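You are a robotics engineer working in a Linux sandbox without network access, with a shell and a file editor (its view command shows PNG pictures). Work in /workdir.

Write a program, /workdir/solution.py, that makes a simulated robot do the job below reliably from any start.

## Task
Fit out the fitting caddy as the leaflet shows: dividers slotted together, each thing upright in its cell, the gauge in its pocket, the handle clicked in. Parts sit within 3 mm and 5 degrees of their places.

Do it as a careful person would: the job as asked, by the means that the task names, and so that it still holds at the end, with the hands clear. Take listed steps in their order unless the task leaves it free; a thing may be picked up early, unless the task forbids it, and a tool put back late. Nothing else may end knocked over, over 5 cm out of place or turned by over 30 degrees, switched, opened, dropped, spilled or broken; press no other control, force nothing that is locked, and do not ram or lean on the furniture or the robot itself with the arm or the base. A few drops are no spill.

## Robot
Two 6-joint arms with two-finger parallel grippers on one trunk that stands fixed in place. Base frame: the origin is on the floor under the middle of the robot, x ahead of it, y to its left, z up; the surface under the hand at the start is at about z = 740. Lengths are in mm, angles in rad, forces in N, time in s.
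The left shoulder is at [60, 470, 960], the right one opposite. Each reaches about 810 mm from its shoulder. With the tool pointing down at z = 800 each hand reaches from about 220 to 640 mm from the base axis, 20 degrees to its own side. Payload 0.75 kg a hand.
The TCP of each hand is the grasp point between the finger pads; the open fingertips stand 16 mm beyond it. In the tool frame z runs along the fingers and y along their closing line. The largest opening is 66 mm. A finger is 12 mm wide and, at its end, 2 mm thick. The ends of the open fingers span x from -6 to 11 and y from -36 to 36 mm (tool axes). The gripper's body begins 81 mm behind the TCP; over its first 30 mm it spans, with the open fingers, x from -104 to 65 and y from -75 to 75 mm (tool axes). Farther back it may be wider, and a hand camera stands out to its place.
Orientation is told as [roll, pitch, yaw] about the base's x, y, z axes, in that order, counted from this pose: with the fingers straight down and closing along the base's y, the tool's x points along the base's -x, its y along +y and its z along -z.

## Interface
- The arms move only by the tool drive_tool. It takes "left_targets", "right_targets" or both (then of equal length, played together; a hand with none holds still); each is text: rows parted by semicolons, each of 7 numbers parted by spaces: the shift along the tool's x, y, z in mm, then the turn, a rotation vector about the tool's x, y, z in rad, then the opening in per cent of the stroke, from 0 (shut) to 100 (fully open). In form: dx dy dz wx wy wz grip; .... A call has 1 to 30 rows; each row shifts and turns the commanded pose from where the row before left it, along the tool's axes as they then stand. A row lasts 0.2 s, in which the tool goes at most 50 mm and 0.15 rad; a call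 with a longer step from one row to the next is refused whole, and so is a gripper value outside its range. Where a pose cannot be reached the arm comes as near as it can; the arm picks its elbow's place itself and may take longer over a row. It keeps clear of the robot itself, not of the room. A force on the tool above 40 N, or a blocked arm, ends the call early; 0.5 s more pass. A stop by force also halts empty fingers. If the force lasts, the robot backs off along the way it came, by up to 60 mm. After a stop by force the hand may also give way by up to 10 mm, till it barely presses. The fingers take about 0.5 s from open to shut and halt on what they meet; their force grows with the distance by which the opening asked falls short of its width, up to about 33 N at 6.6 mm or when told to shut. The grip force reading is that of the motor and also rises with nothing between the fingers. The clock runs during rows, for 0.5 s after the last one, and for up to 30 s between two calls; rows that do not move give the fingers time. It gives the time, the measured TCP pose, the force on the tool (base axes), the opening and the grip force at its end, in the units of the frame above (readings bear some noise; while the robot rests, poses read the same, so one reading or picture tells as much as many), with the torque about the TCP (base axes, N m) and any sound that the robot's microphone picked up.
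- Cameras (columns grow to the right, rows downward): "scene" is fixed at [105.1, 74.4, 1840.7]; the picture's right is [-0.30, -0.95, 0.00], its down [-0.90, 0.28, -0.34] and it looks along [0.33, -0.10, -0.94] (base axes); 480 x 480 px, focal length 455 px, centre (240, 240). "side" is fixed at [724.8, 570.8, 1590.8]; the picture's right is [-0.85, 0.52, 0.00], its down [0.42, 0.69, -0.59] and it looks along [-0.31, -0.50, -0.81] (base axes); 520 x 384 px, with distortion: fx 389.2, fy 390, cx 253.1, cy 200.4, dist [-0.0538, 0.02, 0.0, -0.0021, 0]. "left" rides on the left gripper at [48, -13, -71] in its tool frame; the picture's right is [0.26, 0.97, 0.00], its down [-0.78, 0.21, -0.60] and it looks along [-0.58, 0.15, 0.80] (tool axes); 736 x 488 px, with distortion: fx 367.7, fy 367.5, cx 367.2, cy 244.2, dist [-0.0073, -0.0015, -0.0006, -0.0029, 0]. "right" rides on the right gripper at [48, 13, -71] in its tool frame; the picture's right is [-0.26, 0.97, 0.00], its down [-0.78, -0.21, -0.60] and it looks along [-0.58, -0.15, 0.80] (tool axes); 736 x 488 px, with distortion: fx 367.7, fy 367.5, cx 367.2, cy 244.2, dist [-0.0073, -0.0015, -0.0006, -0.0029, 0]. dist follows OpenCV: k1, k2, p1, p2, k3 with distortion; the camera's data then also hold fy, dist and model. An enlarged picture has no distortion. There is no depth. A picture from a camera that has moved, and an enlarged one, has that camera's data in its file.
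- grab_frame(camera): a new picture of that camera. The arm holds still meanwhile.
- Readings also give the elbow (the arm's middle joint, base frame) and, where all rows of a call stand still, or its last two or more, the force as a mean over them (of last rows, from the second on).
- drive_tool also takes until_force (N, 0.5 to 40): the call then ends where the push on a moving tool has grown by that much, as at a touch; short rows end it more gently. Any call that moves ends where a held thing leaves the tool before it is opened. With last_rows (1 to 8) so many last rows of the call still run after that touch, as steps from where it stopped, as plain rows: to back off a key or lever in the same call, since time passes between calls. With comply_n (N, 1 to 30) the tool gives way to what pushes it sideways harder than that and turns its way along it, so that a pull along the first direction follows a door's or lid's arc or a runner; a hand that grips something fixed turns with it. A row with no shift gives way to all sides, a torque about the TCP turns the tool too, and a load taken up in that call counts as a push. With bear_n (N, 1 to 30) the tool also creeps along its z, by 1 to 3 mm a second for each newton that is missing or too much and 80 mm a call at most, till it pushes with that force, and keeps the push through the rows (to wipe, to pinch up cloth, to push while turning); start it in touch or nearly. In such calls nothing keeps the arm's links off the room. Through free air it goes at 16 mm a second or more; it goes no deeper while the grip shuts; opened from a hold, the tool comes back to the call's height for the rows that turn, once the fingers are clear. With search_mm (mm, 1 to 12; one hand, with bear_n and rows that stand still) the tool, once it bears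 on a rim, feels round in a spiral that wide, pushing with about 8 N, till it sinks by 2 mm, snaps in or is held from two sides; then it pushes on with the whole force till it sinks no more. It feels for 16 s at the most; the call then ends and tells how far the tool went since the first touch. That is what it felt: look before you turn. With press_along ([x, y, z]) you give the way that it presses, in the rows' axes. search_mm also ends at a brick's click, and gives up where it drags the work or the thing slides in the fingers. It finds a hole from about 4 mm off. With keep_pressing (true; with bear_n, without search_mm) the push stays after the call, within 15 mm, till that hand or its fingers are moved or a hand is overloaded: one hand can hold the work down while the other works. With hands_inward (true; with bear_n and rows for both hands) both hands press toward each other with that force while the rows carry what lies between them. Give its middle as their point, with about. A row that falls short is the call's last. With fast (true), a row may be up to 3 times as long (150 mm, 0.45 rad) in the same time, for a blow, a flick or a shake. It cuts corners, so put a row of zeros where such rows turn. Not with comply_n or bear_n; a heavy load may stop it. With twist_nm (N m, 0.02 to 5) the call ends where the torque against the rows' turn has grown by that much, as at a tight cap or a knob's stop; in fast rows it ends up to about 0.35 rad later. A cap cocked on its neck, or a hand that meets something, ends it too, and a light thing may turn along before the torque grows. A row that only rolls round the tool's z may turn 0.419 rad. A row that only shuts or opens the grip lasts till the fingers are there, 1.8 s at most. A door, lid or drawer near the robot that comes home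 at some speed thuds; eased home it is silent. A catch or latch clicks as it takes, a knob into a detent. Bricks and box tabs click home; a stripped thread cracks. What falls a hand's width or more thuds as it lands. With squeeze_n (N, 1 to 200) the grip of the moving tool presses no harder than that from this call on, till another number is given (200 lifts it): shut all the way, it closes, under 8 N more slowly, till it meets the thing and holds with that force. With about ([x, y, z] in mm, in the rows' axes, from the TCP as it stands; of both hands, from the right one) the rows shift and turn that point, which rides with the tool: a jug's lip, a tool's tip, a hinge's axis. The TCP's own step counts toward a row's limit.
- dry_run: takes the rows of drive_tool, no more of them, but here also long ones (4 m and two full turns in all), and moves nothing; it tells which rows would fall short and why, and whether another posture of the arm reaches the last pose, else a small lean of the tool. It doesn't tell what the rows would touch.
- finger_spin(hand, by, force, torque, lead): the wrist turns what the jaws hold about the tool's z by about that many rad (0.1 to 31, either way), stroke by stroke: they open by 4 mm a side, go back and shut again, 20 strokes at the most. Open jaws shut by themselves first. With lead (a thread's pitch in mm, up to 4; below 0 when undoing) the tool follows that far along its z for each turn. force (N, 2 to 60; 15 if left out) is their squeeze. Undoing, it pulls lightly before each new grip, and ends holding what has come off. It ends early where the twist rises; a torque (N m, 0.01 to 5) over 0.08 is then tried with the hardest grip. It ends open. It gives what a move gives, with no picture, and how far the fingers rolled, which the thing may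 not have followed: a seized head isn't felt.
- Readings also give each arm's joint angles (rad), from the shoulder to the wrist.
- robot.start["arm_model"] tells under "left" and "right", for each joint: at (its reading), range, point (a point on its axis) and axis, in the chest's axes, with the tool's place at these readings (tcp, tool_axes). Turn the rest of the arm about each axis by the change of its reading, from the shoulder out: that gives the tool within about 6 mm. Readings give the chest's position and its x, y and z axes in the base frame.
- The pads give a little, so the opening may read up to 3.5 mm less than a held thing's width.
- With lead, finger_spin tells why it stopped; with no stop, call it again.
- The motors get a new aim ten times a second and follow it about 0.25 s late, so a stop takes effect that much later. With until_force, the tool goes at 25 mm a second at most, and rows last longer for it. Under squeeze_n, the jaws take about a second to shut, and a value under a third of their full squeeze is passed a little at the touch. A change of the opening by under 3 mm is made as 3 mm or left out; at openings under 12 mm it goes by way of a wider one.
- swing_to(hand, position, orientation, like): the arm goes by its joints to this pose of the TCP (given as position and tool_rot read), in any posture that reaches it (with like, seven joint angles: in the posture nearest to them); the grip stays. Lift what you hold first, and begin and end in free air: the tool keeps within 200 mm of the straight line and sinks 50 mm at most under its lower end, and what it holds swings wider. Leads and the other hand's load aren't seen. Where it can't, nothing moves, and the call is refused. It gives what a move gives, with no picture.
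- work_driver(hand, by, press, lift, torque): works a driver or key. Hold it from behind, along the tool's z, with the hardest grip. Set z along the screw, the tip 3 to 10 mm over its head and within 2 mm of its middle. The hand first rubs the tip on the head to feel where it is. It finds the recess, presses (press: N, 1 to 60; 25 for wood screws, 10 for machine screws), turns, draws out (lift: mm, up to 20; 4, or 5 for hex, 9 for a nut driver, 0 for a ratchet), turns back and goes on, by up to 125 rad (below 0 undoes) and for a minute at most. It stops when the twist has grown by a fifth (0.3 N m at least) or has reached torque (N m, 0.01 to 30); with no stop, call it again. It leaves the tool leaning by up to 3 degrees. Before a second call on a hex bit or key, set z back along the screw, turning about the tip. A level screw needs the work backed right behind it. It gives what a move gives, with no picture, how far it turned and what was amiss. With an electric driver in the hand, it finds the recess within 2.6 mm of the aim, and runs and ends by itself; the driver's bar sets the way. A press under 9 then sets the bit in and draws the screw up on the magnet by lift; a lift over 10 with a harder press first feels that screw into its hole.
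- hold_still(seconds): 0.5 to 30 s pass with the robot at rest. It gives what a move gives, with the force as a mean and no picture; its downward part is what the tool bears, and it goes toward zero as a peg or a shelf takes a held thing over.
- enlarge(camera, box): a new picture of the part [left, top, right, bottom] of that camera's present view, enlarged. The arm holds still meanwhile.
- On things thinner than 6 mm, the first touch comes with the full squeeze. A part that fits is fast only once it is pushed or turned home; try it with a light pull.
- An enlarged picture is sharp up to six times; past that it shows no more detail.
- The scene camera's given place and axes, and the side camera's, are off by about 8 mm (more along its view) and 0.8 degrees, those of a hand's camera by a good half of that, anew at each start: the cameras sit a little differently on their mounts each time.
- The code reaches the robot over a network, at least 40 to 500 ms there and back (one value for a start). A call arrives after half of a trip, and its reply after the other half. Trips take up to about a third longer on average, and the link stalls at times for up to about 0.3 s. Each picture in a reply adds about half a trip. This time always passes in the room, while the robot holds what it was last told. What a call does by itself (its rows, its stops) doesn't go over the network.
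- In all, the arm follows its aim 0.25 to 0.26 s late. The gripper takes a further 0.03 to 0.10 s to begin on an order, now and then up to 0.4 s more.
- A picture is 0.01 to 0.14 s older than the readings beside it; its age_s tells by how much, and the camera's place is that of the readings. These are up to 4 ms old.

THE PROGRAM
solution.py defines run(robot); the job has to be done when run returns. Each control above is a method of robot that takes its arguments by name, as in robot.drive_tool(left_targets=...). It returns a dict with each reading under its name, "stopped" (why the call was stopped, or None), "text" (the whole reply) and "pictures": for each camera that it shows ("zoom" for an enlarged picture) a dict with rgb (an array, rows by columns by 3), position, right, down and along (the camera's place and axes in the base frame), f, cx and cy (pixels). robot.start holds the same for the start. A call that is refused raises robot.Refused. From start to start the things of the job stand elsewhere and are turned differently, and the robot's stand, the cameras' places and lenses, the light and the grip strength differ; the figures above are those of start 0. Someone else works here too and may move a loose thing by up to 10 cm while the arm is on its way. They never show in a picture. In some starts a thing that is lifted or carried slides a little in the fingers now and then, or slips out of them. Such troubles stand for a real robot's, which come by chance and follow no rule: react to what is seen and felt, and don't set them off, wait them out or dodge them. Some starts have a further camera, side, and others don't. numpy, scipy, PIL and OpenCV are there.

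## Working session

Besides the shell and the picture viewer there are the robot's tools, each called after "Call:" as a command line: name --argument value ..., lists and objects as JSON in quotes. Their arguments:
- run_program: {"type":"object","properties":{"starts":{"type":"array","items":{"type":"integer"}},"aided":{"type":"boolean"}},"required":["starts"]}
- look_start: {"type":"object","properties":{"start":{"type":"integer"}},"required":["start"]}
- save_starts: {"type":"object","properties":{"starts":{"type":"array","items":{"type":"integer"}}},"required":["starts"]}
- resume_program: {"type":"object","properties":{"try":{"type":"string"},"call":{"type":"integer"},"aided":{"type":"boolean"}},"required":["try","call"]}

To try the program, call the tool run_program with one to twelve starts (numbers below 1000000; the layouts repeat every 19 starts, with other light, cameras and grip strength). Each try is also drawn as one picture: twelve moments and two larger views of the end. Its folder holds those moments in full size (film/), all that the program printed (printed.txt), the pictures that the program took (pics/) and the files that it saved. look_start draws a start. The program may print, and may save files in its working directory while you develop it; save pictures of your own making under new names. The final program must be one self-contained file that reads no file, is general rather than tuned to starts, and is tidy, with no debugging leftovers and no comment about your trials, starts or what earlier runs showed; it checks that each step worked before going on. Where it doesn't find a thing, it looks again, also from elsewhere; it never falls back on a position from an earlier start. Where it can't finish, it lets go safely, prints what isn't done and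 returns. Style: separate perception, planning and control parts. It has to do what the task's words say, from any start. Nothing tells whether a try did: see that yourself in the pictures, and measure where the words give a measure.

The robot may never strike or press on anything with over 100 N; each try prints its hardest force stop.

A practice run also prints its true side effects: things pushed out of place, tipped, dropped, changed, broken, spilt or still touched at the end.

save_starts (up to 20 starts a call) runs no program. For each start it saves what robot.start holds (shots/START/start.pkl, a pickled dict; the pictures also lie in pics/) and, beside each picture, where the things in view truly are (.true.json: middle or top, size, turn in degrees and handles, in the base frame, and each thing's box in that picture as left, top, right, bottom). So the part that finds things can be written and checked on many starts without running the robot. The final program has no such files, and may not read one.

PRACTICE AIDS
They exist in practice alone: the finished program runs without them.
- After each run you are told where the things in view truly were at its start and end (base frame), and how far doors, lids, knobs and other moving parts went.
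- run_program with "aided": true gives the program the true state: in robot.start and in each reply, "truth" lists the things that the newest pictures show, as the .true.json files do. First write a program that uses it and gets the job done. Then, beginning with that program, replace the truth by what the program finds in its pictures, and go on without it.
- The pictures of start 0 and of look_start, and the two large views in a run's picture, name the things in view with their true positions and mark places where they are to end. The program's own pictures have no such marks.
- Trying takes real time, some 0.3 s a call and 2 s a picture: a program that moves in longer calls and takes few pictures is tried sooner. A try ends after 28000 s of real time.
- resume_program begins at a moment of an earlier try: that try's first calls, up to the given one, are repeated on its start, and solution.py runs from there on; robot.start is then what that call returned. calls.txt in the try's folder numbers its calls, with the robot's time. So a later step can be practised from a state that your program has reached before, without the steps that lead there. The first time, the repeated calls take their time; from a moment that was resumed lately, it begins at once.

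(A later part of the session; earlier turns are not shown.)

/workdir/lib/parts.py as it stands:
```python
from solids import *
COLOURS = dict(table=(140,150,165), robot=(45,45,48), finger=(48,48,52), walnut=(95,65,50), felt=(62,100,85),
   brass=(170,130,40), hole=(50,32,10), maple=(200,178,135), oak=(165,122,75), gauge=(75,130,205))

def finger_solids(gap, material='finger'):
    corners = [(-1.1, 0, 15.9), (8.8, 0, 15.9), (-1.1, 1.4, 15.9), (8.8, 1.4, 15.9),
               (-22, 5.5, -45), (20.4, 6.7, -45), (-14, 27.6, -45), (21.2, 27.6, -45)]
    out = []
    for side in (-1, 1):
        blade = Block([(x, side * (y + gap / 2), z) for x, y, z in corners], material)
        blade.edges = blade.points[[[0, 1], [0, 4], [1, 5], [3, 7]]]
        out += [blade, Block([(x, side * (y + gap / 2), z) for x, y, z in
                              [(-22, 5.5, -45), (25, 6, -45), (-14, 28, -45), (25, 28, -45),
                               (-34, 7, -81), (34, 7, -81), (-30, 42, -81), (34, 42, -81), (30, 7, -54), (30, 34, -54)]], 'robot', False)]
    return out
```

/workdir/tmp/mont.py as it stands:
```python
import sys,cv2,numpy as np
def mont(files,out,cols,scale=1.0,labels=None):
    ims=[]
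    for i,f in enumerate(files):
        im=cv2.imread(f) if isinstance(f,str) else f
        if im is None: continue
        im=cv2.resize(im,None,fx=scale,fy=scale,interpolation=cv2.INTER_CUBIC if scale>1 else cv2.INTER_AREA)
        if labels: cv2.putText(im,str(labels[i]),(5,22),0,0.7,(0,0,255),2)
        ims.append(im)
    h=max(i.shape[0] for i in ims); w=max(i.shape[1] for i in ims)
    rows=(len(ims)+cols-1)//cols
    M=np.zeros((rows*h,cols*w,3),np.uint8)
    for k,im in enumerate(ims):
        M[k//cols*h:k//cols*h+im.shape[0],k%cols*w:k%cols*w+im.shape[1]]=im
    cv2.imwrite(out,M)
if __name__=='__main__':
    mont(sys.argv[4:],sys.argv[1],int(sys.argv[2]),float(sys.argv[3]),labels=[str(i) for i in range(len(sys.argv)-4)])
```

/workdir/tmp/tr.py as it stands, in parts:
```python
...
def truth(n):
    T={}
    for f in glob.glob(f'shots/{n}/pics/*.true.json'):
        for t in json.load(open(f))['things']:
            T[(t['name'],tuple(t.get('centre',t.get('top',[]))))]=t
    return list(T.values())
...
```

```bash
cd /workdir && cat lib/fit.py lib/dev.py lib/base.py
```

```text
from parts import *

# ======================================================================================
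# Perception 1: cameras, and fitting the parts' edges to pictures.
# ======================================================================================


def features(rgb):
    """Log brightness and two log colour ratios: their steps don't depend on exposure or cast."""
    logs = np.log(np.asarray(rgb, np.float32) + 14)
    return logs @ np.array([[0.3, 1, 0], [0.5, -1, 1], [0.2, 0, -1]], np.float32)


LOOKS = {name: features(rgb) for name, rgb in COLOURS.items()}


class View:
    """A picture with its lens and the camera's pose T (axes: right, down, along)."""

    def __init__(self, picture, T=None):
        self.rgb = np.ascontiguousarray(picture['rgb'], np.uint8)
        self.size = np.array(self.rgb.shape[1::-1])
        self.focal = np.array([picture['f'], picture.get('fy', picture['f'])])
        self.middle = np.array([picture['cx'], picture['cy']]) - 0.5
        self.dist = np.array(picture.get('dist', np.zeros(5)), float)
        axes = np.array([picture['right'], picture['down'], picture['along']], float).T
        self.T = pose(nearest_rotation(axes), picture['position']) if T is None else T
        self.image = features(cv2.GaussianBlur(self.rgb.astype(np.float32), (0, 0), 0.7))
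        self.hidden = np.zeros(self.rgb.shape[:2], np.uint8)    # where the robot is in the way

    @property
    def p(self):
        return self.T[:3, 3]

    def project(self, points):
        local = apply(inv(self.T), points)
        x, y = (np.clip(local[..., i] / np.maximum(local[..., 2], 1e-3), -2.5, 2.5) for i in (0, 1))
        k1, k2, p1, p2, k3 = self.dist
        r = x * x + y * y
        gain = 1 + r * (k1 + r * (k2 + r * k3))
        bent = np.stack([x * gain + 2 * p1 * x * y + p2 * (r + 2 * x * x),
                         y * gain + 2 * p2 * x * y + p1 * (r + 2 * y * y)], -1)
        return bent * self.focal + self.middle

    def rays(self, pixels):
        flat = (np.reshape(pixels, (-1, 1, 2)) - self.middle) / self.focal
        if self.dist.any():
            flat = cv2.undistortPoints(flat, np.eye(3), self.dist)
        return unit(np.c_[flat[:, 0], np.ones(len(flat))]) @ self.T[:3, :3].T

    def at_height(self, pixels, height):
        rays = self.rays(pixels)
        return self.p + rays * (height - self.p[2]) / np.minimum(rays[:, 2:], -1e-3)

    def shows(self, pixels, margin=3):
        inside = ((pixels > margin) & (pixels < self.size - 1 - margin)).all(-1)
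        x, y = (np.clip(pixels[..., i], 0, self.size[i] - 1).astype(int) for i in (0, 1))
        return inside & (self.hidden[y, x] == 0)

    def hide(self, bodies, margin):
        """Mask what these bodies cover, and `margin` pixels around it."""
        cell = 6
        cols, rows = (np.arange(cell / 2, n + cell / 2, cell) for n in self.size)
        rays = self.rays(np.stack(np.meshgrid(cols, rows), -1))
        covered = np.isfinite(cast(bodies, self.p, rays)[0]).reshape(len(rows), -1).astype(np.uint8)
        covered = covered.repeat(cell, 0).repeat(cell, 1)[:self.size[1], :self.size[0]]
        self.hidden |= cv2.dilate(covered, np.ones((2 * int(margin) + 1,) * 2, np.uint8))


class Edges:
    """Points on the edges of a body that a view should show, with the colour step expected
    across each; `bodies` are all that may hide it or lie behind it."""

    def __init__(self, view, body, bodies, spacing=7.0):
        self.view, self.body = view, body
        eye = apply(inv(body.T), view.p)
        ends = apply(body.T, np.concatenate([s.segments(eye) for s in body.solids]))
        along = ends[:, 1] - ends[:, 0]
        lengths = norm(np.diff(view.project(ends), axis=1)[:, 0], axis=1)
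        counts = np.clip(np.round(lengths / spacing), lengths > 0.7, 120).astype(int)
        line = np.repeat(np.arange(len(ends)), counts)
        part = (np.arange(len(line)) - (np.cumsum(counts) - counts)[line] + 0.5) / counts[line]
        points = ends[line, 0] + along[line] * part[:, None]
        pixels, distance = view.project(points), norm(points - view.p, axis=1)
        keep = np.flatnonzero(view.shows(pixels) & ((points - view.p) @ view.T[:3, 2] > 15))
        keep = keep[cast(bodies, view.p, unit(points[keep] - view.p))[0] > distance[keep] - 0.3]
        self.count = len(keep)
        if not self.count:
            return
        line, points, pixels = line[keep], points[keep], pixels[keep]
        normal = unit(view.project(points + 0.1 * unit(along[line])) - pixels) @ [[0, 1], [-1, 0]]
        (d0, n0, m0, _), (d1, n1, m1, _) = (cast(bodies, view.p, view.rays(pixels + side * normal))
                                            for side in (-1.3, 1.3))
        gap = abs(np.minimum(d0, 1e4) - np.minimum(d1, 1e4))
        plain = m0 == m1
        use = (~plain | ((n0 * n1).sum(1) < 0.6) | (gap > 12)) & (m0 != 'robot') & (m1 != 'robot')
        self.count = use.sum()
        self.line, self.part = line[use], part[keep][use]
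        self.local = apply(inv(body.T), points[use])
        self.pixels, self.normal, self.plain = pixels[use], normal[use], plain[use]
        self.sides = m0[use], m1[use]
        self.step = np.reshape([LOOKS[b] - LOOKS[a] for a, b in zip(*self.sides)], (-1, 3))
        self.weight = np.where(self.plain, 0.4, 1.0) * np.minimum(1, 1.5 * lengths / counts.clip(1) / spacing)[self.line]

    def offsets(self):
        """How far each point has moved along its normal since it was laid out, in pixels."""
        return ((self.view.project(apply(self.body.T, self.local)) - self.pixels) * self.normal).sum(1)

    def slopes(self, frame):
        """Pixels along the normal per twist of the view or of the body."""
        points = apply(self.body.T, self.local)
        moved = self.view.project(points + 0.05 * np.eye(3)[:, None]) - self.view.project(points)
        g = (moved * self.normal).sum(2).T / (0.05 if frame is self.body else -0.05)
        return np.c_[g, np.cross(points - frame.p, g)]

    def search(self, reach):
        """Find the likeliest few edges in the picture along each normal, within `reach` pixels."""
        places = np.arange(-int(reach) - 3, int(reach) + 4, dtype=float)
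        grid = self.pixels[:, None] + places[:, None] * self.normal[:, None]
        tangent = (self.normal @ [[0, 1], [-1, 0]])[:, None]
        profile = sum(cv2.remap(self.view.image, (grid + k * tangent).astype(np.float32), None, cv2.INTER_LINEAR,
                                borderMode=cv2.BORDER_REPLICATE) for k in (-1.6, 0, 1.6)) / 3
        sharp = norm((profile[:, 2:] - profile[:, :-2]) * [1, 0.6, 0.6], axis=2)
        before, here, after = sharp[:, 1:-3], sharp[:, 2:-2], sharp[:, 3:-1]
        step = (profile[:, 6:] + profile[:, 5:-1] - profile[:, 1:-5] - profile[:, :-6]) / 2
        expected = self.step[:, None]
        slack = np.c_[0.3 + 0.4 * abs(self.step[:, :1]), 0.09 + 0.35 * norm(self.step[:, 1:], axis=1)[:, None] * [1, 1]]
        likeness = np.exp(-0.5 * (((step - 0.85 * expected) / slack[:, None]) ** 2).sum(2))
        alike = (step * expected * [1, 3, 3]).sum(2) >= -0.02
        merit = here ** 2 / (here ** 2 + 0.05 ** 2) * (0.1 + 0.9 * likeness) * np.where(alike, 1, 0.4)
        merit *= (here >= before) & (here > after) & self.view.shows(grid[:, 3:-3])
        fine = places[3:-3] + 0.5 * (after - before) / np.maximum(2 * here - before - after, 1e-6)
        best = np.argsort(-merit, axis=1)[:, :2 + int(reach) // 8]
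        self.found, self.merit = np.take_along_axis(fine, best, 1), np.take_along_axis(merit, best, 1)

    def match(self, offsets, blur):
        """For offsets (..., points): the misfit to the best edge nearby, and how good that is."""
        misfit = self.found - offsets[..., None]
        merit = self.merit * np.exp(-0.5 * (misfit / blur) ** 2)
        best = merit.argmax(-1)[..., None]
        return np.take_along_axis(misfit, best, -1)[..., 0], np.take_along_axis(merit, best, -1)[..., 0] * self.weight

    def score(self, offsets, blur):
        """Summed merit for each row of offsets, by table."""
        cell = blur / 3
        half = int((abs(self.found[self.merit > 0]).max(initial=1) + 3 * blur) / cell)
        table = self.match(np.arange(-half, half + 1)[:, None] * cell + np.zeros(self.count), blur)[1]
        return table[np.clip(offsets / cell + half + 0.5, 0, 2 * half).astype(int), np.arange(self.count)].sum(1)


class Fit:
    """Moves the `free` views and bodies ({frame: spread}) until the edges of the `targets`
    lie on those in the views."""

    STIFFNESS = 0.35        # what one well matched edge point counts against the prior

    def __init__(self, views, targets, bodies, free):
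        self.views, self.targets, self.bodies, self.free = views, targets, bodies, free
        self.prior = {frame: frame.T for frame in free}
        bounds = np.cumsum([0] + [S.shape[1] for S in free.values()])
        self.columns = {frame: slice(a, b) for frame, a, b in zip(free, bounds, bounds[1:])}
        self.state = np.zeros(bounds[-1])
        self.information = np.eye(bounds[-1])
        self.edges = []

    def lay_out(self, spacing):
        edges = (Edges(view, body, self.bodies, spacing) for view in self.views for body in self.targets)
        self.edges = [e for e in edges if e.count > 2]

    def slopes(self, edges):
        J = np.zeros((edges.count, len(self.state)))
        for frame in (edges.view, edges.body):
            if frame in self.free:
                J[:, self.columns[frame]] = edges.slopes(frame) @ self.free[frame]
        return J

    def adopt(self, state):
        self.state = state
        for frame, S in self.free.items():
            frame.T = nudged(self.prior[frame], S @ state[self.columns[frame]])

    def explore(self, width=1.0):
        """Search widely: a population of poses is narrowed down on ever sharper edges."""
        self.lay_out(11.0)
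        if not self.edges:
            return self
        slopes = [self.slopes(e) for e in self.edges]
        for e, J in zip(self.edges, slopes):
            e.search(min(3 * width * np.percentile(norm(J, axis=1), 90) + 4, 110))
        J = np.vstack(slopes)
        gram, eye = J.T @ J / len(J), np.eye(J.shape[1])
        random = np.random.default_rng(0)
        crowd = np.vstack([0 * self.state, 1.3 * width * random.normal(size=(2500, len(eye)))])
        blur = max(width * np.sqrt(np.trace(gram)) / 3, 1.5)
        while True:
            crowd = self.climb(self.best(crowd, slopes, blur, 30, gram), slopes, blur)
            if blur <= 1.5:
                break
            jitter = np.linalg.cholesky(np.linalg.inv(eye / width ** 2 * 2 + gram / blur ** 2 * 2))
            crowd = np.vstack([crowd, crowd.repeat(30, 0) + random.normal(size=(30 * len(crowd), len(eye))) @ jitter.T])
            blur = max(blur / 2, 1.5)
        self.adopt(self.state + self.best(crowd, slopes, blur, 1, gram)[0])
        return self

    def best(self, crowd, slopes, blur, count, gram):
        """The highest scoring poses that differ from one another in the picture."""
        score = sum(e.score(crowd @ J.T, blur) for e, J in zip(self.edges, slopes))
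        score = self.STIFFNESS * score - 0.5 * ((crowd + self.state) ** 2).sum(1)
        crowd, chosen = crowd[np.argsort(-score)], []
        while len(crowd) and len(chosen) < count:
            chosen.append(crowd[0])
            apart = crowd - crowd[0]
            crowd = crowd[((apart @ gram) * apart).sum(1) > (0.7 * blur) ** 2]
        return np.array(chosen)

    def climb(self, crowd, slopes, blur, rounds=4):
        J = np.vstack(slopes)
        for _ in range(rounds):
            misfit, merit = np.concatenate([e.match(crowd @ S.T, blur) for e, S in zip(self.edges, slopes)], 2)
            weighted = J.T * (merit * self.STIFFNESS / blur ** 2)[:, None]
            information = weighted @ J + np.eye(J.shape[1])
            pull = weighted @ misfit[..., None] - (crowd + self.state)[..., None]
            crowd = crowd + np.linalg.solve(information, pull)[..., 0]
        self.information = information[0]
        return crowd

    def refine(self, blurs=(2.0, 1.1)):
        for blur in blurs:
            self.lay_out(7.0)
            if not self.edges:
                break
            for e in self.edges:
                e.search(3 * blur + 2)
            self.adopt(self.state + self.climb(0 * self.state[None], [self.slopes(e) for e in self.edges], blur, 6)[0])
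        return self

    def support(self, body=None, view=None):
        """Of the edges that should show: the share that was found, and their weight."""
        chosen = [e for e in self.edges if body in (None, e.body) and view in (None, e.view)]
        total = sum(e.weight.sum() for e in chosen)
        return sum(e.match(e.offsets(), 1.3)[1].sum() for e in chosen) / max(total, 1e-6), total

    def doubt(self, frame):
        """Covariance of the frame's twist."""
        S, columns = self.free[frame], self.columns[frame]
        return S @ np.linalg.inv(self.information)[columns, columns] @ S.T
import sys,pickle,time,glob,json
sys.path.insert(0,'/workdir/tmp')
from fit import *
from mont import mont
np.set_printoptions(precision=2,suppress=True,linewidth=200)
def rpy(r): return turn(Z*r[2])@turn(Y*r[1])@turn(X*r[0])@DOWN
def read_pose(r,h): return pose(rpy(r[h+'_tool_rot']),r[h+'_position'])
def draw(fit,view,scale=1,gamma=0.75):
    im=(255*(view.rgb[...,::-1]/255.)**gamma).astype(np.uint8)
    im[view.hidden>0]//=2
    im=cv2.resize(im,None,fx=scale,fy=scale,interpolation=cv2.INTER_CUBIC)
    for e in fit.edges:
        if e.view is not view: continue
        m=e.match(e.offsets(),1.3)[1]/e.weight
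        for u,k in zip(view.project(apply(e.body.T,e.local)),m):
            cv2.circle(im,tuple((((u+.5)*scale-.5)*16).astype(int)),int(16*(1+.2*scale)),(0,255,0) if k>.45 else (0,255,255) if k>.15 else (0,0,255),-1,cv2.LINE_AA,4)
    return im
def shape_step(fits,build,par,keys,sig=2.0,blur=1.5):
    """One Gauss-Newton step on shape parameters. build(par, body) -> solids or None."""
    n=len(keys);H=np.eye(n)/sig**2;g=np.zeros(n)
    for f in fits:
        f.refine((blur,))
        k=len(f.state);A=np.zeros((k+n,k+n));b=np.zeros(k+n);A[:k,:k]=np.eye(k);b[:k]=-f.state
        for e in f.edges:
            J=np.zeros((e.count,k+n));J[:,:k]=f.slopes(e)
            s0=build(par,e.body)
            if s0 is not None:
                eye=apply(inv(e.body.T),e.view.p)
                def pts(sol):
                    E=np.concatenate([s.segments(eye) for s in sol])
                    return e.view.project(apply(e.body.T,E[e.line,0]+(E[e.line,1]-E[e.line,0])*e.part[:,None])),len(E)
                p0,l0=pts(s0)
                for i,key in enumerate(keys):
                    p1,l1=pts(cached(build,{**par,key:par[key]+1e-3},e.body))
                    if l1==l0: J[:,k+i]=np.clip(((p1-p0)*e.normal).sum(1)/1e-3,-40,40)
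            r,w=e.match(e.offsets(),blur);w=w*f.STIFFNESS/blur**2
            A+=(J.T*w)@J;b+=(J.T*w)@r
        S=A[k:,:k]@np.linalg.inv(A[:k,:k]);H+=A[k:,k:]-S@A[:k,k:];g+=b[k:]-S@b[:k]
    d=np.linalg.solve(H,g);sd=np.sqrt(np.diag(np.linalg.inv(H)))
    for key,v in zip(keys,d): par[key]+=v
    for f in fits:
        for b in f.bodies:
            s=build(par,b)
            if s is not None: b.set_solids(s)
    return ' '.join('%s=%.2f(%.2f)'%(k,par[k],s) for k,s in zip(keys,sd))
_c={}
def cached(build,par,body):
    key=(build,tuple(par.items()),body.name)
    if key not in _c: _c[key]=build(par,body)
    return _c[key]
import numpy as np, cv2, pickle, time
from scipy.spatial.transform import Rotation as Rot
np.set_printoptions(precision=3,suppress=True,linewidth=200)
DOWN=np.diag([-1.,1,-1])
def expm(w): return cv2.Rodrigues(np.asarray(w,float).reshape(3,1))[0]
def logm(R): return Rot.from_matrix(R).as_rotvec()
def rx(a): return expm([a,0,0])
def ry(a): return expm([0,a,0])
def rz(a): return expm([0,0,a])
def pose(R=np.eye(3),p=(0,0,0)):
    T=np.eye(4);T[:3,:3]=R;T[:3,3]=p;return T
def inv(T): return pose(T[:3,:3].T,-T[:3,:3].T@T[:3,3])
def apply(T,P): return np.asarray(P,float)@T[:3,:3].T+T[:3,3]
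def rpy(r): return rz(r[2])@ry(r[1])@rx(r[0])@DOWN
def ortho(M):
    U,_,V=np.linalg.svd(M);return U@V
def read_pose(r,h): return pose(rpy(r[h+'_tool_rot']),r[h+'_position'])
class Kin:
    def __init__(s,start,h):
        m=start['arm_model'][h];s.use=[0,1,3,4,5,6]
        c=np.array([0,0,960.])
        s.at=np.array(m['at'])[s.use];s.rng=np.array(m['range'])[s.use]
        s.pt=np.array(m['point'])[s.use]+c;a=np.array(m['axis'])[s.use];s.ax=a/np.linalg.norm(a,axis=1)[:,None]
        s.T0=pose(ortho(np.array(m['tool_axes']).T),np.array(m['tcp'])+c)
    def fk(s,q,jac=False):
        T=np.eye(4);A=[];P=[]
        for i in range(6):
            A.append(T[:3,:3]@s.ax[i]);P.append(apply(T,s.pt[i]))
            R=expm(s.ax[i]*(q[i]-s.at[i]));T=T@pose(R,s.pt[i]-R@s.pt[i])
        T=T@s.T0
        if not jac: return T
        A=np.array(A);P=np.array(P)
        return T,np.vstack([np.cross(A,T[:3,3]-P).T,A.T])
    def ik(s,T,q,n=60):
        q=np.array(q,float);W=np.array([1,1,1,200,200,200.])
        for _ in range(n):
            F,J=s.fk(q,True)
            e=np.r_[T[:3,3]-F[:3,3],logm(T[:3,:3]@F[:3,:3].T)]*W
            if np.abs(e).max()<0.003: break
            J=J*W[:,None]
            d=np.linalg.solve(J.T@J+np.eye(6)*(1+0.1*e@e),J.T@e)
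            q=np.clip(q+d*min(1,0.4/np.abs(d).max()),s.rng[:,0],s.rng[:,1])
        return q,np.abs(e).max()
def tool_rot(R):
    return Rot.from_matrix(R@DOWN).as_euler('xyz')
class Cam:
    def __init__(s,p):
        s.rgb=p.get('rgb');s.T=pose(ortho(np.array([p['right'],p['down'],p['along']]).T),p['position'])
        s.fx=p['f'];s.fy=p.get('fy',p['f']);s.cx=p['cx'];s.cy=p['cy'];s.dist=np.array(p.get('dist',np.zeros(5)),float)
    def pix(s,Pc):
        x=Pc[...,0]/Pc[...,2];y=Pc[...,1]/Pc[...,2];k1,k2,p1,p2,k3=s.dist;r=x*x+y*y
        g=1+r*(k1+r*(k2+r*k3))
        return np.stack([s.fx*(x*g+2*p1*x*y+p2*(r+2*x*x))+s.cx-.5,s.fy*(y*g+p1*(r+2*y*y)+2*p2*x*y)+s.cy-.5],-1)
    def project(s,P): return s.pix(apply(inv(s.T),P))
    def ray(s,uv):
        uv=np.asarray(uv,float).reshape(-1,1,2)+.5
        n=cv2.undistortPoints(uv,np.array([[s.fx,0,s.cx],[0,s.fy,s.cy],[0,0,1]]),s.dist)[:,0]
        return np.c_[n,np.ones(len(n))]@s.T[:3,:3].T
    def on_plane(s,uv,z):
        d=s.ray(uv);return s.T[:3,3]+d*((z-s.T[2,3])/d[:,2:3])
def load_pic(path):
    import json
    p=json.load(open(path[:-4]+'.json'));p['rgb']=cv2.imread(path)[...,::-1].copy();return p
class Arm:
    def __init__(s,robot,h,log):
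        s.r=robot;s.h=h;s.last=robot.start;s.K=Kin(robot.start,h);s.log=log
        s.T=read_pose(robot.start,h);s.g=100
    def q(s): return np.array(s.last[s.h+'_joint angles'])[s.K.use]
    def swing(s,T):
        r=s.r.swing_to(hand=s.h,position=[float(v) for v in T[:3,3]],orientation=[float(v) for v in tool_rot(T[:3,:3])],like=s.last[s.h+'_joint angles'])
        s.T=T.copy();s.last=r;s.log.append(('swing',s.h,T,r));return r
    def go(s,T,step=40,extra=0,g=None,tag=None,**kw):
        if g is not None: s.g=g
        D=inv(s.T)@T;w=logm(D[:3,:3])
        n=int(max(1,np.ceil(np.linalg.norm(D[:3,3])/step),np.ceil(np.linalg.norm(w)/0.14)))
        rows=[' '.join('%.6f'%v for v in (*(expm(w*k/n).T@D[:3,3]/n),*(w/n),s.g)) for k in range(n)]+['0 0 0 0 0 0 %g'%s.g]*extra
        r=s.r.drive_tool(**{s.h+'_targets':';'.join(rows)},**kw)
        s.T=T.copy();s.last=r;s.log.append(('go',s.h,T,r))
        M=read_pose(r,s.h)
        if tag is not None or r['stopped']: print(tag,'cmd',T[:3,3].round(1),'err',(M[:3,3]-T[:3,3]).round(1),np.degrees(logm(M[:3,:3]@T[:3,:3].T)).round(2),r[s.h+'_ft_force'],r[s.h+'_finger_gap'],r['stopped'])
        return r
    def pic(s):
        r=s.r.grab_frame(camera=s.h);p=r['pictures'][s.h];s.log.append(('pic',s.h,s.T,s.last,p));return p
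def zoom_on(robot,name,cam,P,half,log=None):
    c=Cam(cam);uv=c.project(np.array(P,float));h,w=cam['rgb'].shape[:2]
    hx=half;hy=half*h/w
    x=np.clip(uv[0],hx,w-hx);y=np.clip(uv[1],hy,h-hy)
    p=robot.enlarge(camera=name,box=[int(x-hx),int(y-hy),int(x+hx),int(y+hy)])['pictures']['zoom']
    if log is not None: log.append(('zoom',name,p))
    return p
```

```bash
cd /workdir && cat tmp/cad.py tmp/fing.py tmp/fing2.py tmp/showlog.py tmp/tr.py tmp/mont.py solution.py; python tmp/showlog.py runs/006_start18 "0 1 2 3" 2 1.5
```

```text
import sys;sys.path.insert(0,'lib')
from dev import *
par=dict(ox=114,oy=88,wx=106,wy=80,ix=102,iy=76,H=36,Hl=36,fl=6,g=2.5,cw=1.5,ch=3,px=52,py=26,sx=124,sr=10,sh=4.5,sz0=6,sz1=36,kx=78,ky=98,ki=95.5,kj=90.5,kz0=4,kz1=30,kxi=76)
def build(p,body):
    if body.name!='caddy': return None
    g=type('p',(),p);S=[box((-g.wx,g.wx),(-g.wy,g.wy),(0,g.fl),'felt',False)]
    for s in(-1,1):
        S+=[box((-g.ox,g.ox),(s*g.wy,s*g.oy),(0,g.H),'walnut'),box((s*g.wx,s*g.ox),(-g.wy,g.wy),(0,g.H),'walnut')]
        for axis,span,cuts,end in((1,(s*g.iy,s*g.wy),(-g.px,0,g.px),g.wx),(0,(s*g.ix,s*g.wx),(-g.py,g.py),g.iy)):
            st=[None,*cuts,None]
            for a,b in zip(st,st[1:]):
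                o=[(-end,g.fl),(-end,g.Hl)] if a is None else [(a+g.g,g.fl),(a+g.g,g.Hl-g.ch),(a+g.g+g.cw,g.Hl)]
                o+=[(end,g.fl),(end,g.Hl)] if b is None else [(b-g.g,g.fl),(b-g.g,g.Hl-g.ch),(b-g.g-g.cw,g.Hl)]
                S.append(prism(o,axis,span,'walnut'))
        S+=lathe([(g.sr,g.sz0),(g.sr,g.sz1)],'brass',s*g.sx)+[disc(g.sh,g.sz1+.02,'hole',s*g.sx)]
        S.append(box((s*g.kxi,s*g.kx),(-g.ki,-g.kj),(g.kz0,g.kz1),'brass'))
    S+=[box((-g.kx,g.kx),(-g.ky,-g.ki),(g.kz0,g.kz1),'brass'),box((-g.kx,g.kx),(-g.kj,-g.oy),(g.kz0,g.kz1),'brass')]
    return S
caddy=Body('caddy',build(par,type('b',(),{'name':'caddy'})),upright(383,141,740,-92*DEG)@shift(0,5,0))
L=pickle.load(open('runs/005_start18/log.pkl','rb'))
mount=np.array([-11.2,2.3,2.8,.18*DEG,0,-.12*DEG])
fits=[];base=None
for e in L:
    if e[0]=='pic':
        v=View(e[-1]);Tr=read_pose(e[3],'left');X0=inv(Tr)@v.T;Xm=nudged(X0,mount);v.T=Tr@Xm
        fing=Body('f',finger_solids(66,'robot'),Tr);v.hide([fing],6);hv=v.hidden
        t=time.time();f=Fit([v],[caddy],[caddy],{v:spread(6,2.5,lever=Tr[:3,3]-v.p)}).explore().refine();base=v
        tw=twist_between(Tr,v.T@inv(Xm));print(len(fits),Tr[:3,3],tw[:3],tw[3:]/DEG,np.round(f.support(),2),round(time.time()-t,2))
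        fits.append(f)
        if len(fits)>16: break
    elif e[0]=='zoom' and e[1]=='left':
        v=View(e[-1],base.T);v.hide([Body('f',finger_solids(66,'robot'),base.T@inv(Xm))],14)
        fits.append(Fit([v],[caddy],[caddy],{v:spread(.5,.2)}).explore().refine())
    elif e[0]=='zoom' and e[1]=='scene':
        v=View(e[-1]);fits.append(Fit([v],[caddy],[caddy],{v:spread(6,.6)}).explore().refine())
fits=[f for f in fits if f.support()[1]>20]
if __name__=='__main__':
  for bl in (4,3,3,2,2,1.5,1.5): o=shape_step(fits,build,par,[k for k in par if k not in('px','H')],blur=bl)
  print(o)
  for f in fits: f.refine()
  print([round(f.support()[0],2) for f in fits])
  mont([draw(f,f.views[0]) for i,f in enumerate(fits) if i in(0,1,2,3,5,6,9,14,15,16,17,12)],'tmp/a.png',3,.9)
import sys;sys.path.insert(0,'lib')
from dev import *
par=dict(x0=-1,x1=8.7,zt=15.8,xa=-20,xb=20,t1=24,rb=21,ya=4.5,yb=5.5,g0=0,g1=0,dx=0,t0=1.4)
class F(Block):
    def __init__(s,P):
        Block.__init__(s,P,'finger');s.edges=s.points[[[0,1],[0,4],[1,5],[3,7]]]
def build(p,body):
    gap=float(body.name);out=[]
    for s in(-1,1):
        t0=max(p['t0'],.1)
        P=[(p['x0'],p['g0'],p['zt']),(p['x1'],p['g1'],p['zt']),(p['x0'],p['g0']+t0,p['zt']),(p['x1'],p['g1']+t0,p['zt']),(p['xa'],p['ya'],-45),(p['xb'],p['yb'],-45),(-2,p['t1'],-45),(p['rb'],p['t1'],-45)]
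        out.append(F([(x+s*p['dx'],s*(y+gap/2),z) for x,y,z in P]))
    return out
def mk(p,r,h,sp):
    v=View(p);v.T=inv(read_pose(r,h))@v.T
    b=type('b',(),{'name':str(r[h+'_finger_gap'])});b=Body(b.name,build(par,b))
    return Fit([v],[b],[b],{v:sp})
L=pickle.load(open('runs/005_start18/log.pkl','rb'))
P=[e for e in L if e[0]=='pic']
St=[pickle.load(open(f'shots/{n}/start.pkl','rb')) for n in range(19)]
for rnd in range(3):
    fits=[mk(s['pictures'][h],s,h,spread(3,.3)).explore(1.2).refine() for s in St for h in('left','right')]
    f0=[mk(e[-1],e[3],'left',spread(3,.3)).explore(1.2).refine() for e in (P[-5],P[-4],P[-3])]
    for bl in ((8,6,4,3,2,1.5) if rnd<2 else (2,1.5,1.5)): o=shape_step(fits+f0,build,par,[k for k in par if k not in('g0','g1','dx')],blur=bl)
    S=np.array([twist_between(f.prior[f.views[0]],f.views[0].T)*[1,1,1,1/DEG,1/DEG,1/DEG] for f in fits])
    print(o);print(S[::2].mean(0),S[1::2].mean(0),S.std(0),np.mean([f.refine().support()[0] for f in fits]))
print(np.array([f.support()[0] for f in fits]));print(np.sqrt(np.diag(fits[0].doubt(fits[0].views[0]))))
for f in f0: f.refine();print(twist_between(f.prior[f.views[0]],f.views[0].T)*[1,1,1,1/DEG,1/DEG,1/DEG])
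mont([draw(f,f.views[0]) for f in fits[:3]+f0],'tmp/a.png',3,.8)
exec(open('tmp/fing.py').read().split('St=')[0])
par.update(x0=-1.1,x1=8.8,zt=15.9,xa=-22,xb=20.4,t1=27.6,rb=21.2,ya=5.5,yb=6.7,t0=1.4)
out=[]
for e in (P[-5],P[-4],P[6]):
  for init in ((0,0,0),(-8,-2,0)):
    f=mk(e[-1],e[3],'left',spread(3.5,.3));f.adopt(np.r_[np.array(init)/3.5,0,0,0]);f.explore(1.2 if init[0]==0 else .5).refine()
    print(init,twist_between(f.prior[f.views[0]],f.views[0].T)*[1,1,1,1/DEG,1/DEG,1/DEG],f.support(),(f.state**2).sum()/2)
    out.append(draw(f,f.views[0]))
mont(out,'tmp/a.png',3,.8)
import sys;sys.path.insert(0,'lib')
from dev import *
L=pickle.load(open(sys.argv[1]+'/log.pkl','rb'))
P=[e[-1]['rgb'][...,::-1] for e in L if e[0] in('pic','zoom')]
idx=eval(sys.argv[2]);idx=[i for i in idx if i<len(P)];print(len(P))
mont([P[i] for i in idx],'tmp/a.png',int(sys.argv[3]),float(sys.argv[4]),idx)
import json,glob,pickle
def truth(n):
    T={}
    for f in glob.glob(f'shots/{n}/pics/*.true.json'):
        for t in json.load(open(f))['things']:
            T[(t['name'],tuple(t.get('centre',t.get('top',[]))))]=t
    return list(T.values())
if __name__=='__main__':
  names={}
  for n in range(19):
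    s=pickle.load(open(f'shots/{n}/start.pkl','rb'))
    print(n,list(s['pictures']),s['left_position'],s['right_position'],[ (c,p['rgb'].shape[:2],p['f']) for c,p in s['pictures'].items()], s['pictures']['scene']['position'])
    for t in truth(n):
        names.setdefault(t['name'],[]).append(t['size'])
        if t['name'] in('fitting caddy','hem gauge') or 'divider' in t['name'] or 'handle' in t['name'] or 'leaf' in t['name']:
            print('   ',t['name'],t['centre'],t['yaw'],t['size'],t['foot_top_z'],{k:v for k,v in t.items() if k not in('name','centre','yaw','size','foot_top_z','box','tilt')})
  for k,v in names.items(): print(k,len(v),set(map(tuple,v)))
import sys,cv2,numpy as np
def mont(files,out,cols,scale=1.0,labels=None):
    ims=[]
    for i,f in enumerate(files):
        im=cv2.imread(f) if isinstance(f,str) else f
        if im is None: continue
        im=cv2.resize(im,None,fx=scale,fy=scale,interpolation=cv2.INTER_CUBIC if scale>1 else cv2.INTER_AREA)
        if labels: cv2.putText(im,str(labels[i]),(5,22),0,0.7,(0,0,255),2)
        ims.append(im)
    h=max(i.shape[0] for i in ims); w=max(i.shape[1] for i in ims)
    rows=(len(ims)+cols-1)//cols
    M=np.zeros((rows*h,cols*w,3),np.uint8)
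    for k,im in enumerate(ims):
        M[k//cols*h:k//cols*h+im.shape[0],k%cols*w:k%cols*w+im.shape[1]]=im
    cv2.imwrite(out,M)
if __name__=='__main__':
    mont(sys.argv[4:],sys.argv[1],int(sys.argv[2]),float(sys.argv[3]),labels=[str(i) for i in range(len(sys.argv)-4)])
import sys;sys.path.insert(0,'/workdir/lib')
from base import *
def run(robot):
    LOG=[]
    L=Arm(robot,'left',LOG);R=Arm(robot,'right',LOG)
    r=R.swing(pose(DOWN,[300,-450,1000]))
    r=L.swing(pose(DOWN,[300,450,1000]))
    def view(A,tcp,yaw,pitch,zs=()):
        T=pose(rz(np.radians(yaw))@ry(np.radians(pitch))@DOWN,tcp)
        if A.K.ik(T,A.q())[1]>0.1: print('unreachable',tcp);return
        A.go(T);t=time.time();p=A.pic();t=time.time()-t;t2=time.time()
        for P,h in zs: zoom_on(robot,A.h,p,P,h,LOG)
        print(round(t,2),round(time.time()-t2,2),len(zs))
    for P in ([388,141,760],[560,130,780],[550,380,760]): zoom_on(robot,'scene',robot.start['pictures']['scene'],P,70,LOG)
    zoom_on(robot,'scene',robot.start['pictures']['scene'],[450,-220,760],110,LOG)
    view(R,[300,-230,900],0,0)
    view(R,[330,-230,850],0,-25,[([400,-230,770],120),([526,-231,770],100)])
    view(R,[330,-400,850],45,-20,[([405,-352,770],120)])
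    view(R,[230,-343,860],0,10,[([277,-343,770],120)])
    view(R,[330,-180,850],50,-20,[([412,-76,770],120)])
    view(R,[430,-280,860],60,-10)
    view(R,[400,-130,870],110,-20)
    view(R,[380,-200,860],170,-20)
    view(R,[380,-250,880],-90,-15)
    view(R,[400,-60,900],45,-20)
    R.go(pose(DOWN,[300,-450,1000]))
    view(L,[400,140,900],0,-20,[([560,130,800],200)])
    view(L,[450,330,900],-60,-15,[([560,250,780],120)])
    view(L,[420,180,860],-10,-25,[([560,250,760],120),([560,130,830],140)])
    view(L,[380,420,880],-15,-10,[([534,384,760],160)])
    view(L,[510,540,830],-100,-20,[([560,485,760],120)])
    view(L,[520,420,900],-105,10,[([534,384,760],160)])
    view(L,[300,330,840],-90,-30,[([388,265,760],120)])
    pickle.dump(LOG,open('log.pkl','wb'))Traceback (most recent call last):
  File "/workdir/tmp/showlog.py", line 5, in <module>
    idx=eval(sys.argv[2]);idx=[i for i in idx if i<len(P)];print(len(P))
  File "<string>", line 1
    0 1 2 3
      ^
SyntaxError: invalid syntax
```

View /workdir/tmp/a.png

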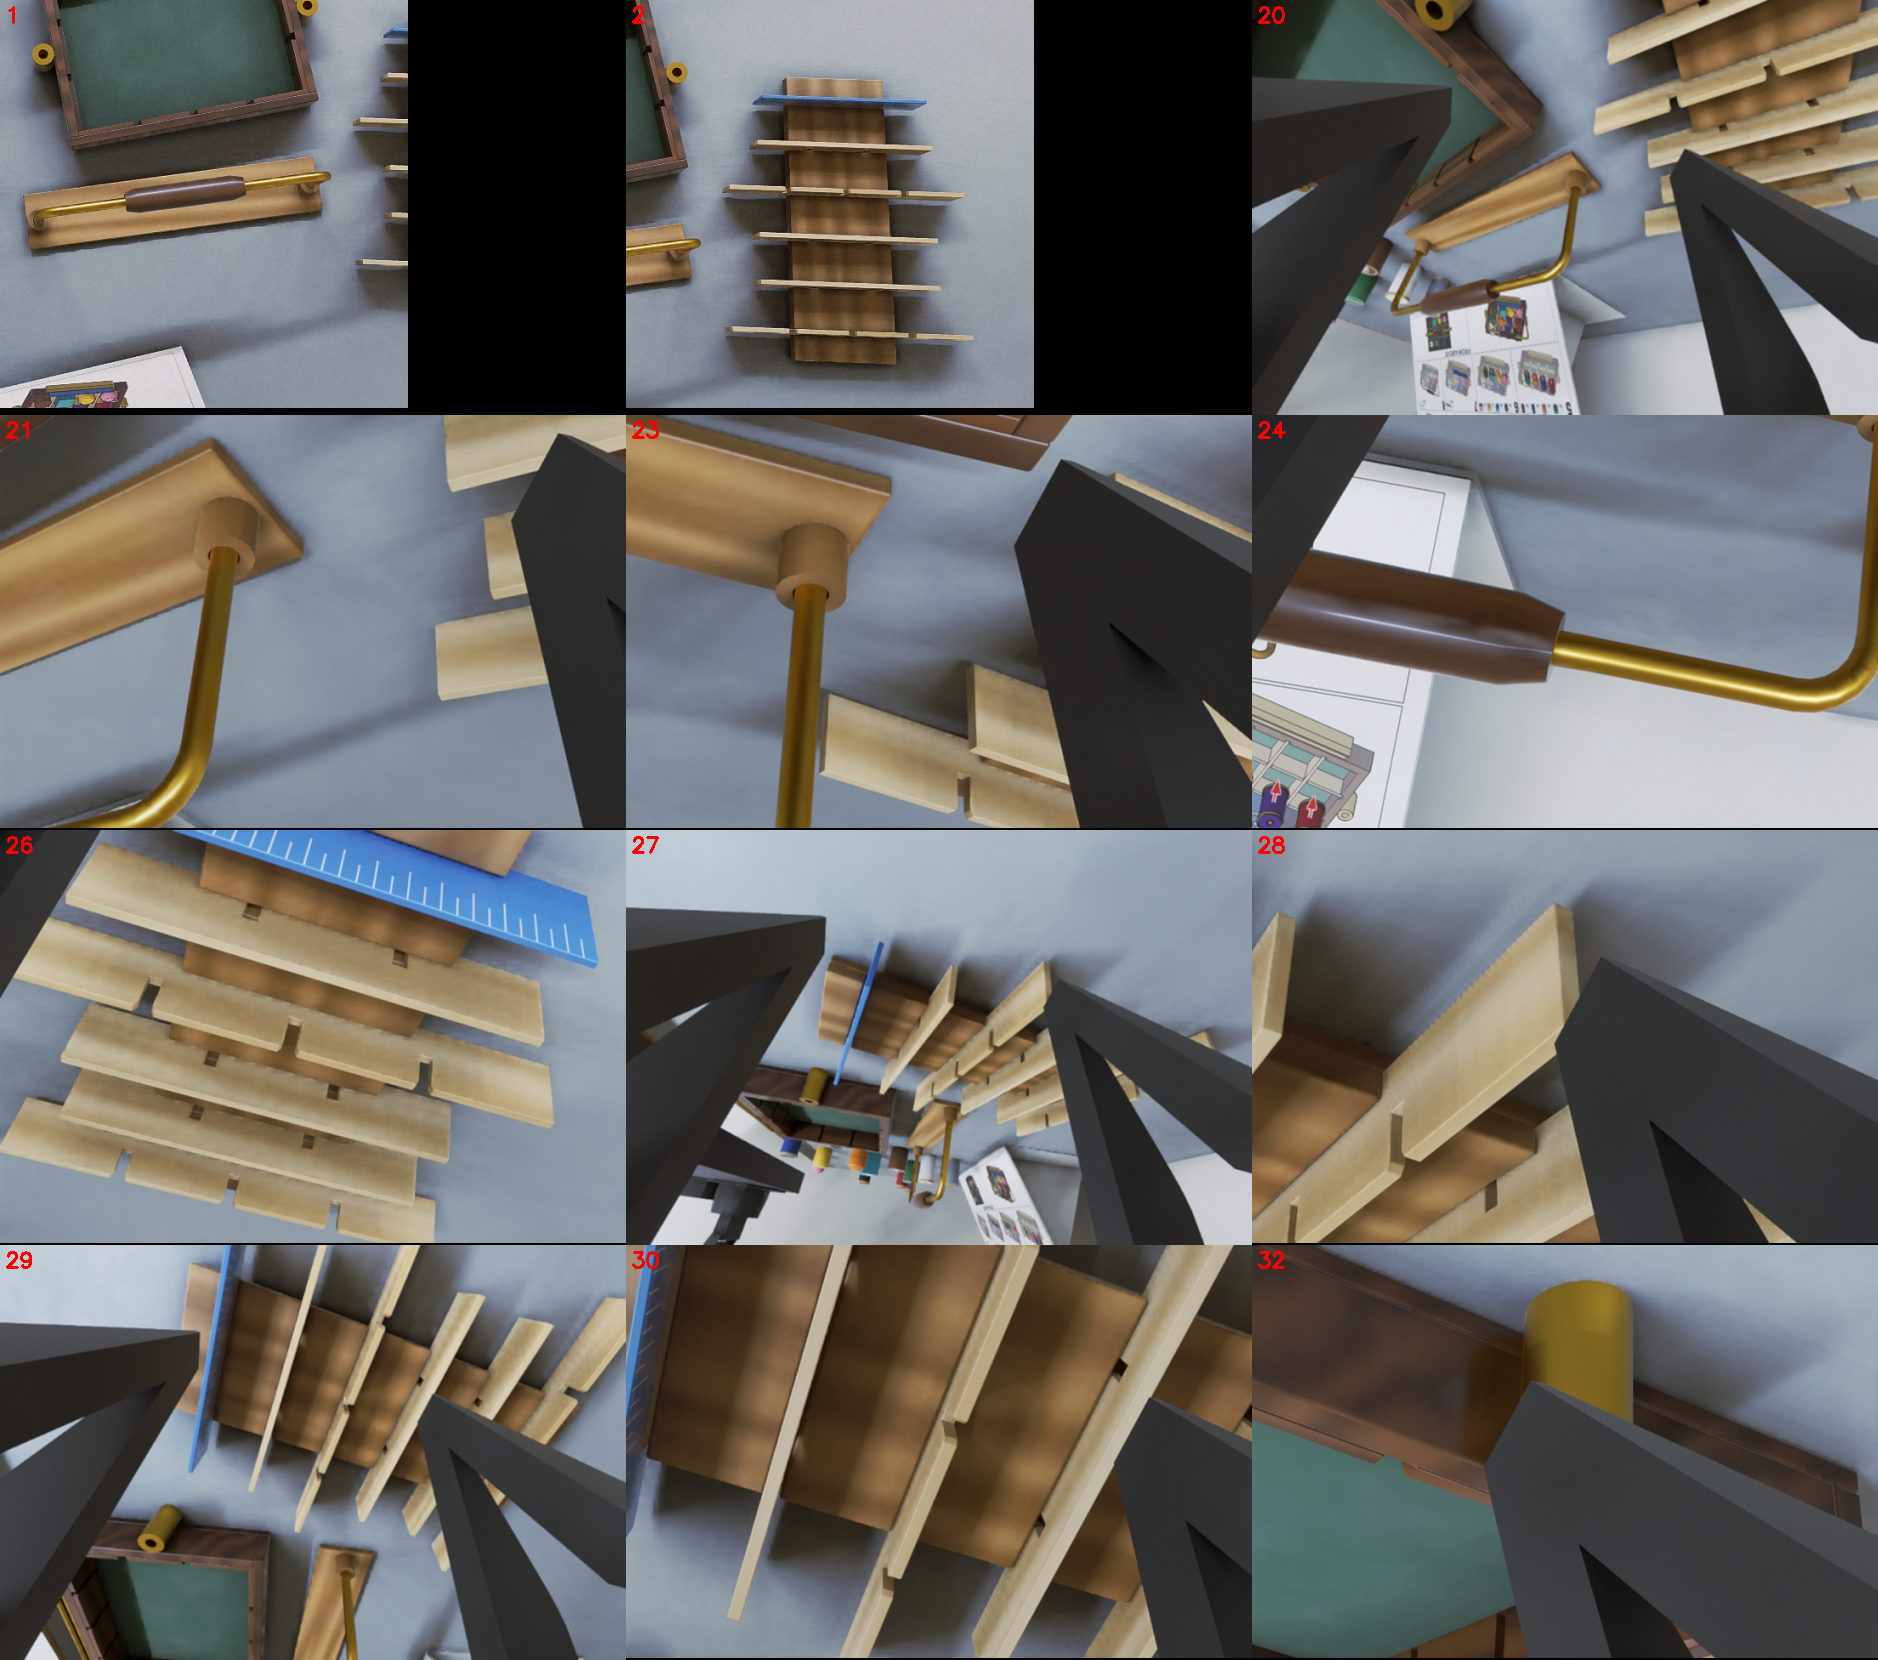

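```bash
cd /workdir && python tmp/showlog.py runs/006_start18 "[3,4,5,6,7,9,11,13,14,15,16,17]" 3 0.85; python - <<'E'
import sys;sys.path.insert(0,'tmp')
from tr import truth
for t in truth(18): print({k:v for k,v in t.items() if k!='box'})
E
```

```text
33
{'name': 'fitting caddy', 'centre': [383.0, 141.0, 758.0], 'size': [268.0, 186.0, 36.0], 'yaw': -92.0, 'tilt': 0, 'foot_top_z': [740.0, 776.0]}
{'name': 'long divider', 'centre': [534.0, 384.0, 760.0], 'size': [211.0, 4.0, 28.0], 'yaw': -105.0, 'tilt': 0, 'foot_top_z': [746.0, 774.0]}
{'name': 'long divider', 'centre': [656.0, 351.0, 760.0], 'size': [211.0, 4.0, 28.0], 'yaw': -105.0, 'tilt': 0, 'foot_top_z': [746.0, 774.0]}
{'name': 'short divider', 'centre': [493.0, 395.0, 760.0], 'size': [159.0, 4.0, 28.0], 'yaw': -105.0, 'tilt': 0, 'foot_top_z': [746.0, 774.0]}
{'name': 'short divider', 'centre': [574.0, 373.0, 760.0], 'size': [159.0, 4.0, 28.0], 'yaw': -105.0, 'tilt': 0, 'foot_top_z': [746.0, 774.0]}
{'name': 'short divider', 'centre': [615.0, 362.0, 760.0], 'size': [159.0, 4.0, 28.0], 'yaw': -105.0, 'tilt': 0, 'foot_top_z': [746.0, 774.0]}
{'name': 'hem gauge', 'centre': [453.0, 406.0, 762.0], 'size': [150.0, 3.0, 32.0], 'yaw': -105.0, 'tilt': 0, 'foot_top_z': [746.0, 778.0]}
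{'name': 'thread reel', 'centre': [405.0, -352.0, 767.0], 'size': [34.0, 34.0, 55.0], 'yaw': -29.0, 'tilt': 0, 'foot_top_z': [740.0, 795.0]}
{'name': 'thread reel', 'centre': [290.0, -38.0, 767.0], 'size': [34.0, 34.0, 55.0], 'yaw': -10.0, 'tilt': 0, 'foot_top_z': [740.0, 795.0]}
{'name': 'thread reel', 'centre': [610.0, -123.0, 767.0], 'size': [34.0, 34.0, 55.0], 'yaw': -92.0, 'tilt': 0, 'foot_top_z': [740.0, 795.0]}
{'name': 'thread reel', 'centre': [556.0, -119.0, 767.0], 'size': [34.0, 34.0, 55.0], 'yaw': -101.0, 'tilt': 0, 'foot_top_z': [740.0, 795.0]}
{'name': 'thread reel', 'centre': [508.0, -319.0, 767.0], 'size': [34.0, 34.0, 55.0], 'yaw': -88.0, 'tilt': 0, 'foot_top_z': [740.0, 795.0]}
{'name': 'thread reel', 'centre': [533.0, -397.0, 767.0], 'size': [34.0, 34.0, 55.0], 'yaw': -107.0, 'tilt': 0, 'foot_top_z': [740.0, 795.0]}
{'name': 'needle case', 'centre': [412.0, -76.0, 768.0], 'size': [35.0, 35.0, 57.0], 'yaw': -149.0, 'tilt': 0, 'foot_top_z': [740.0, 797.0]}
{'name': 'button pot', 'centre': [526.0, -231.0, 764.0], 'size': [38.0, 38.0, 48.0], 'yaw': 7.0, 'tilt': 0, 'foot_top_z': [740.0, 788.0]}
{'name': 'pincushion', 'centre': [277.0, -343.0, 765.0], 'size': [39.0, 39.0, 50.0], 'yaw': 130.0, 'tilt': 0, 'foot_top_z': [740.0, 790.0]}
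```

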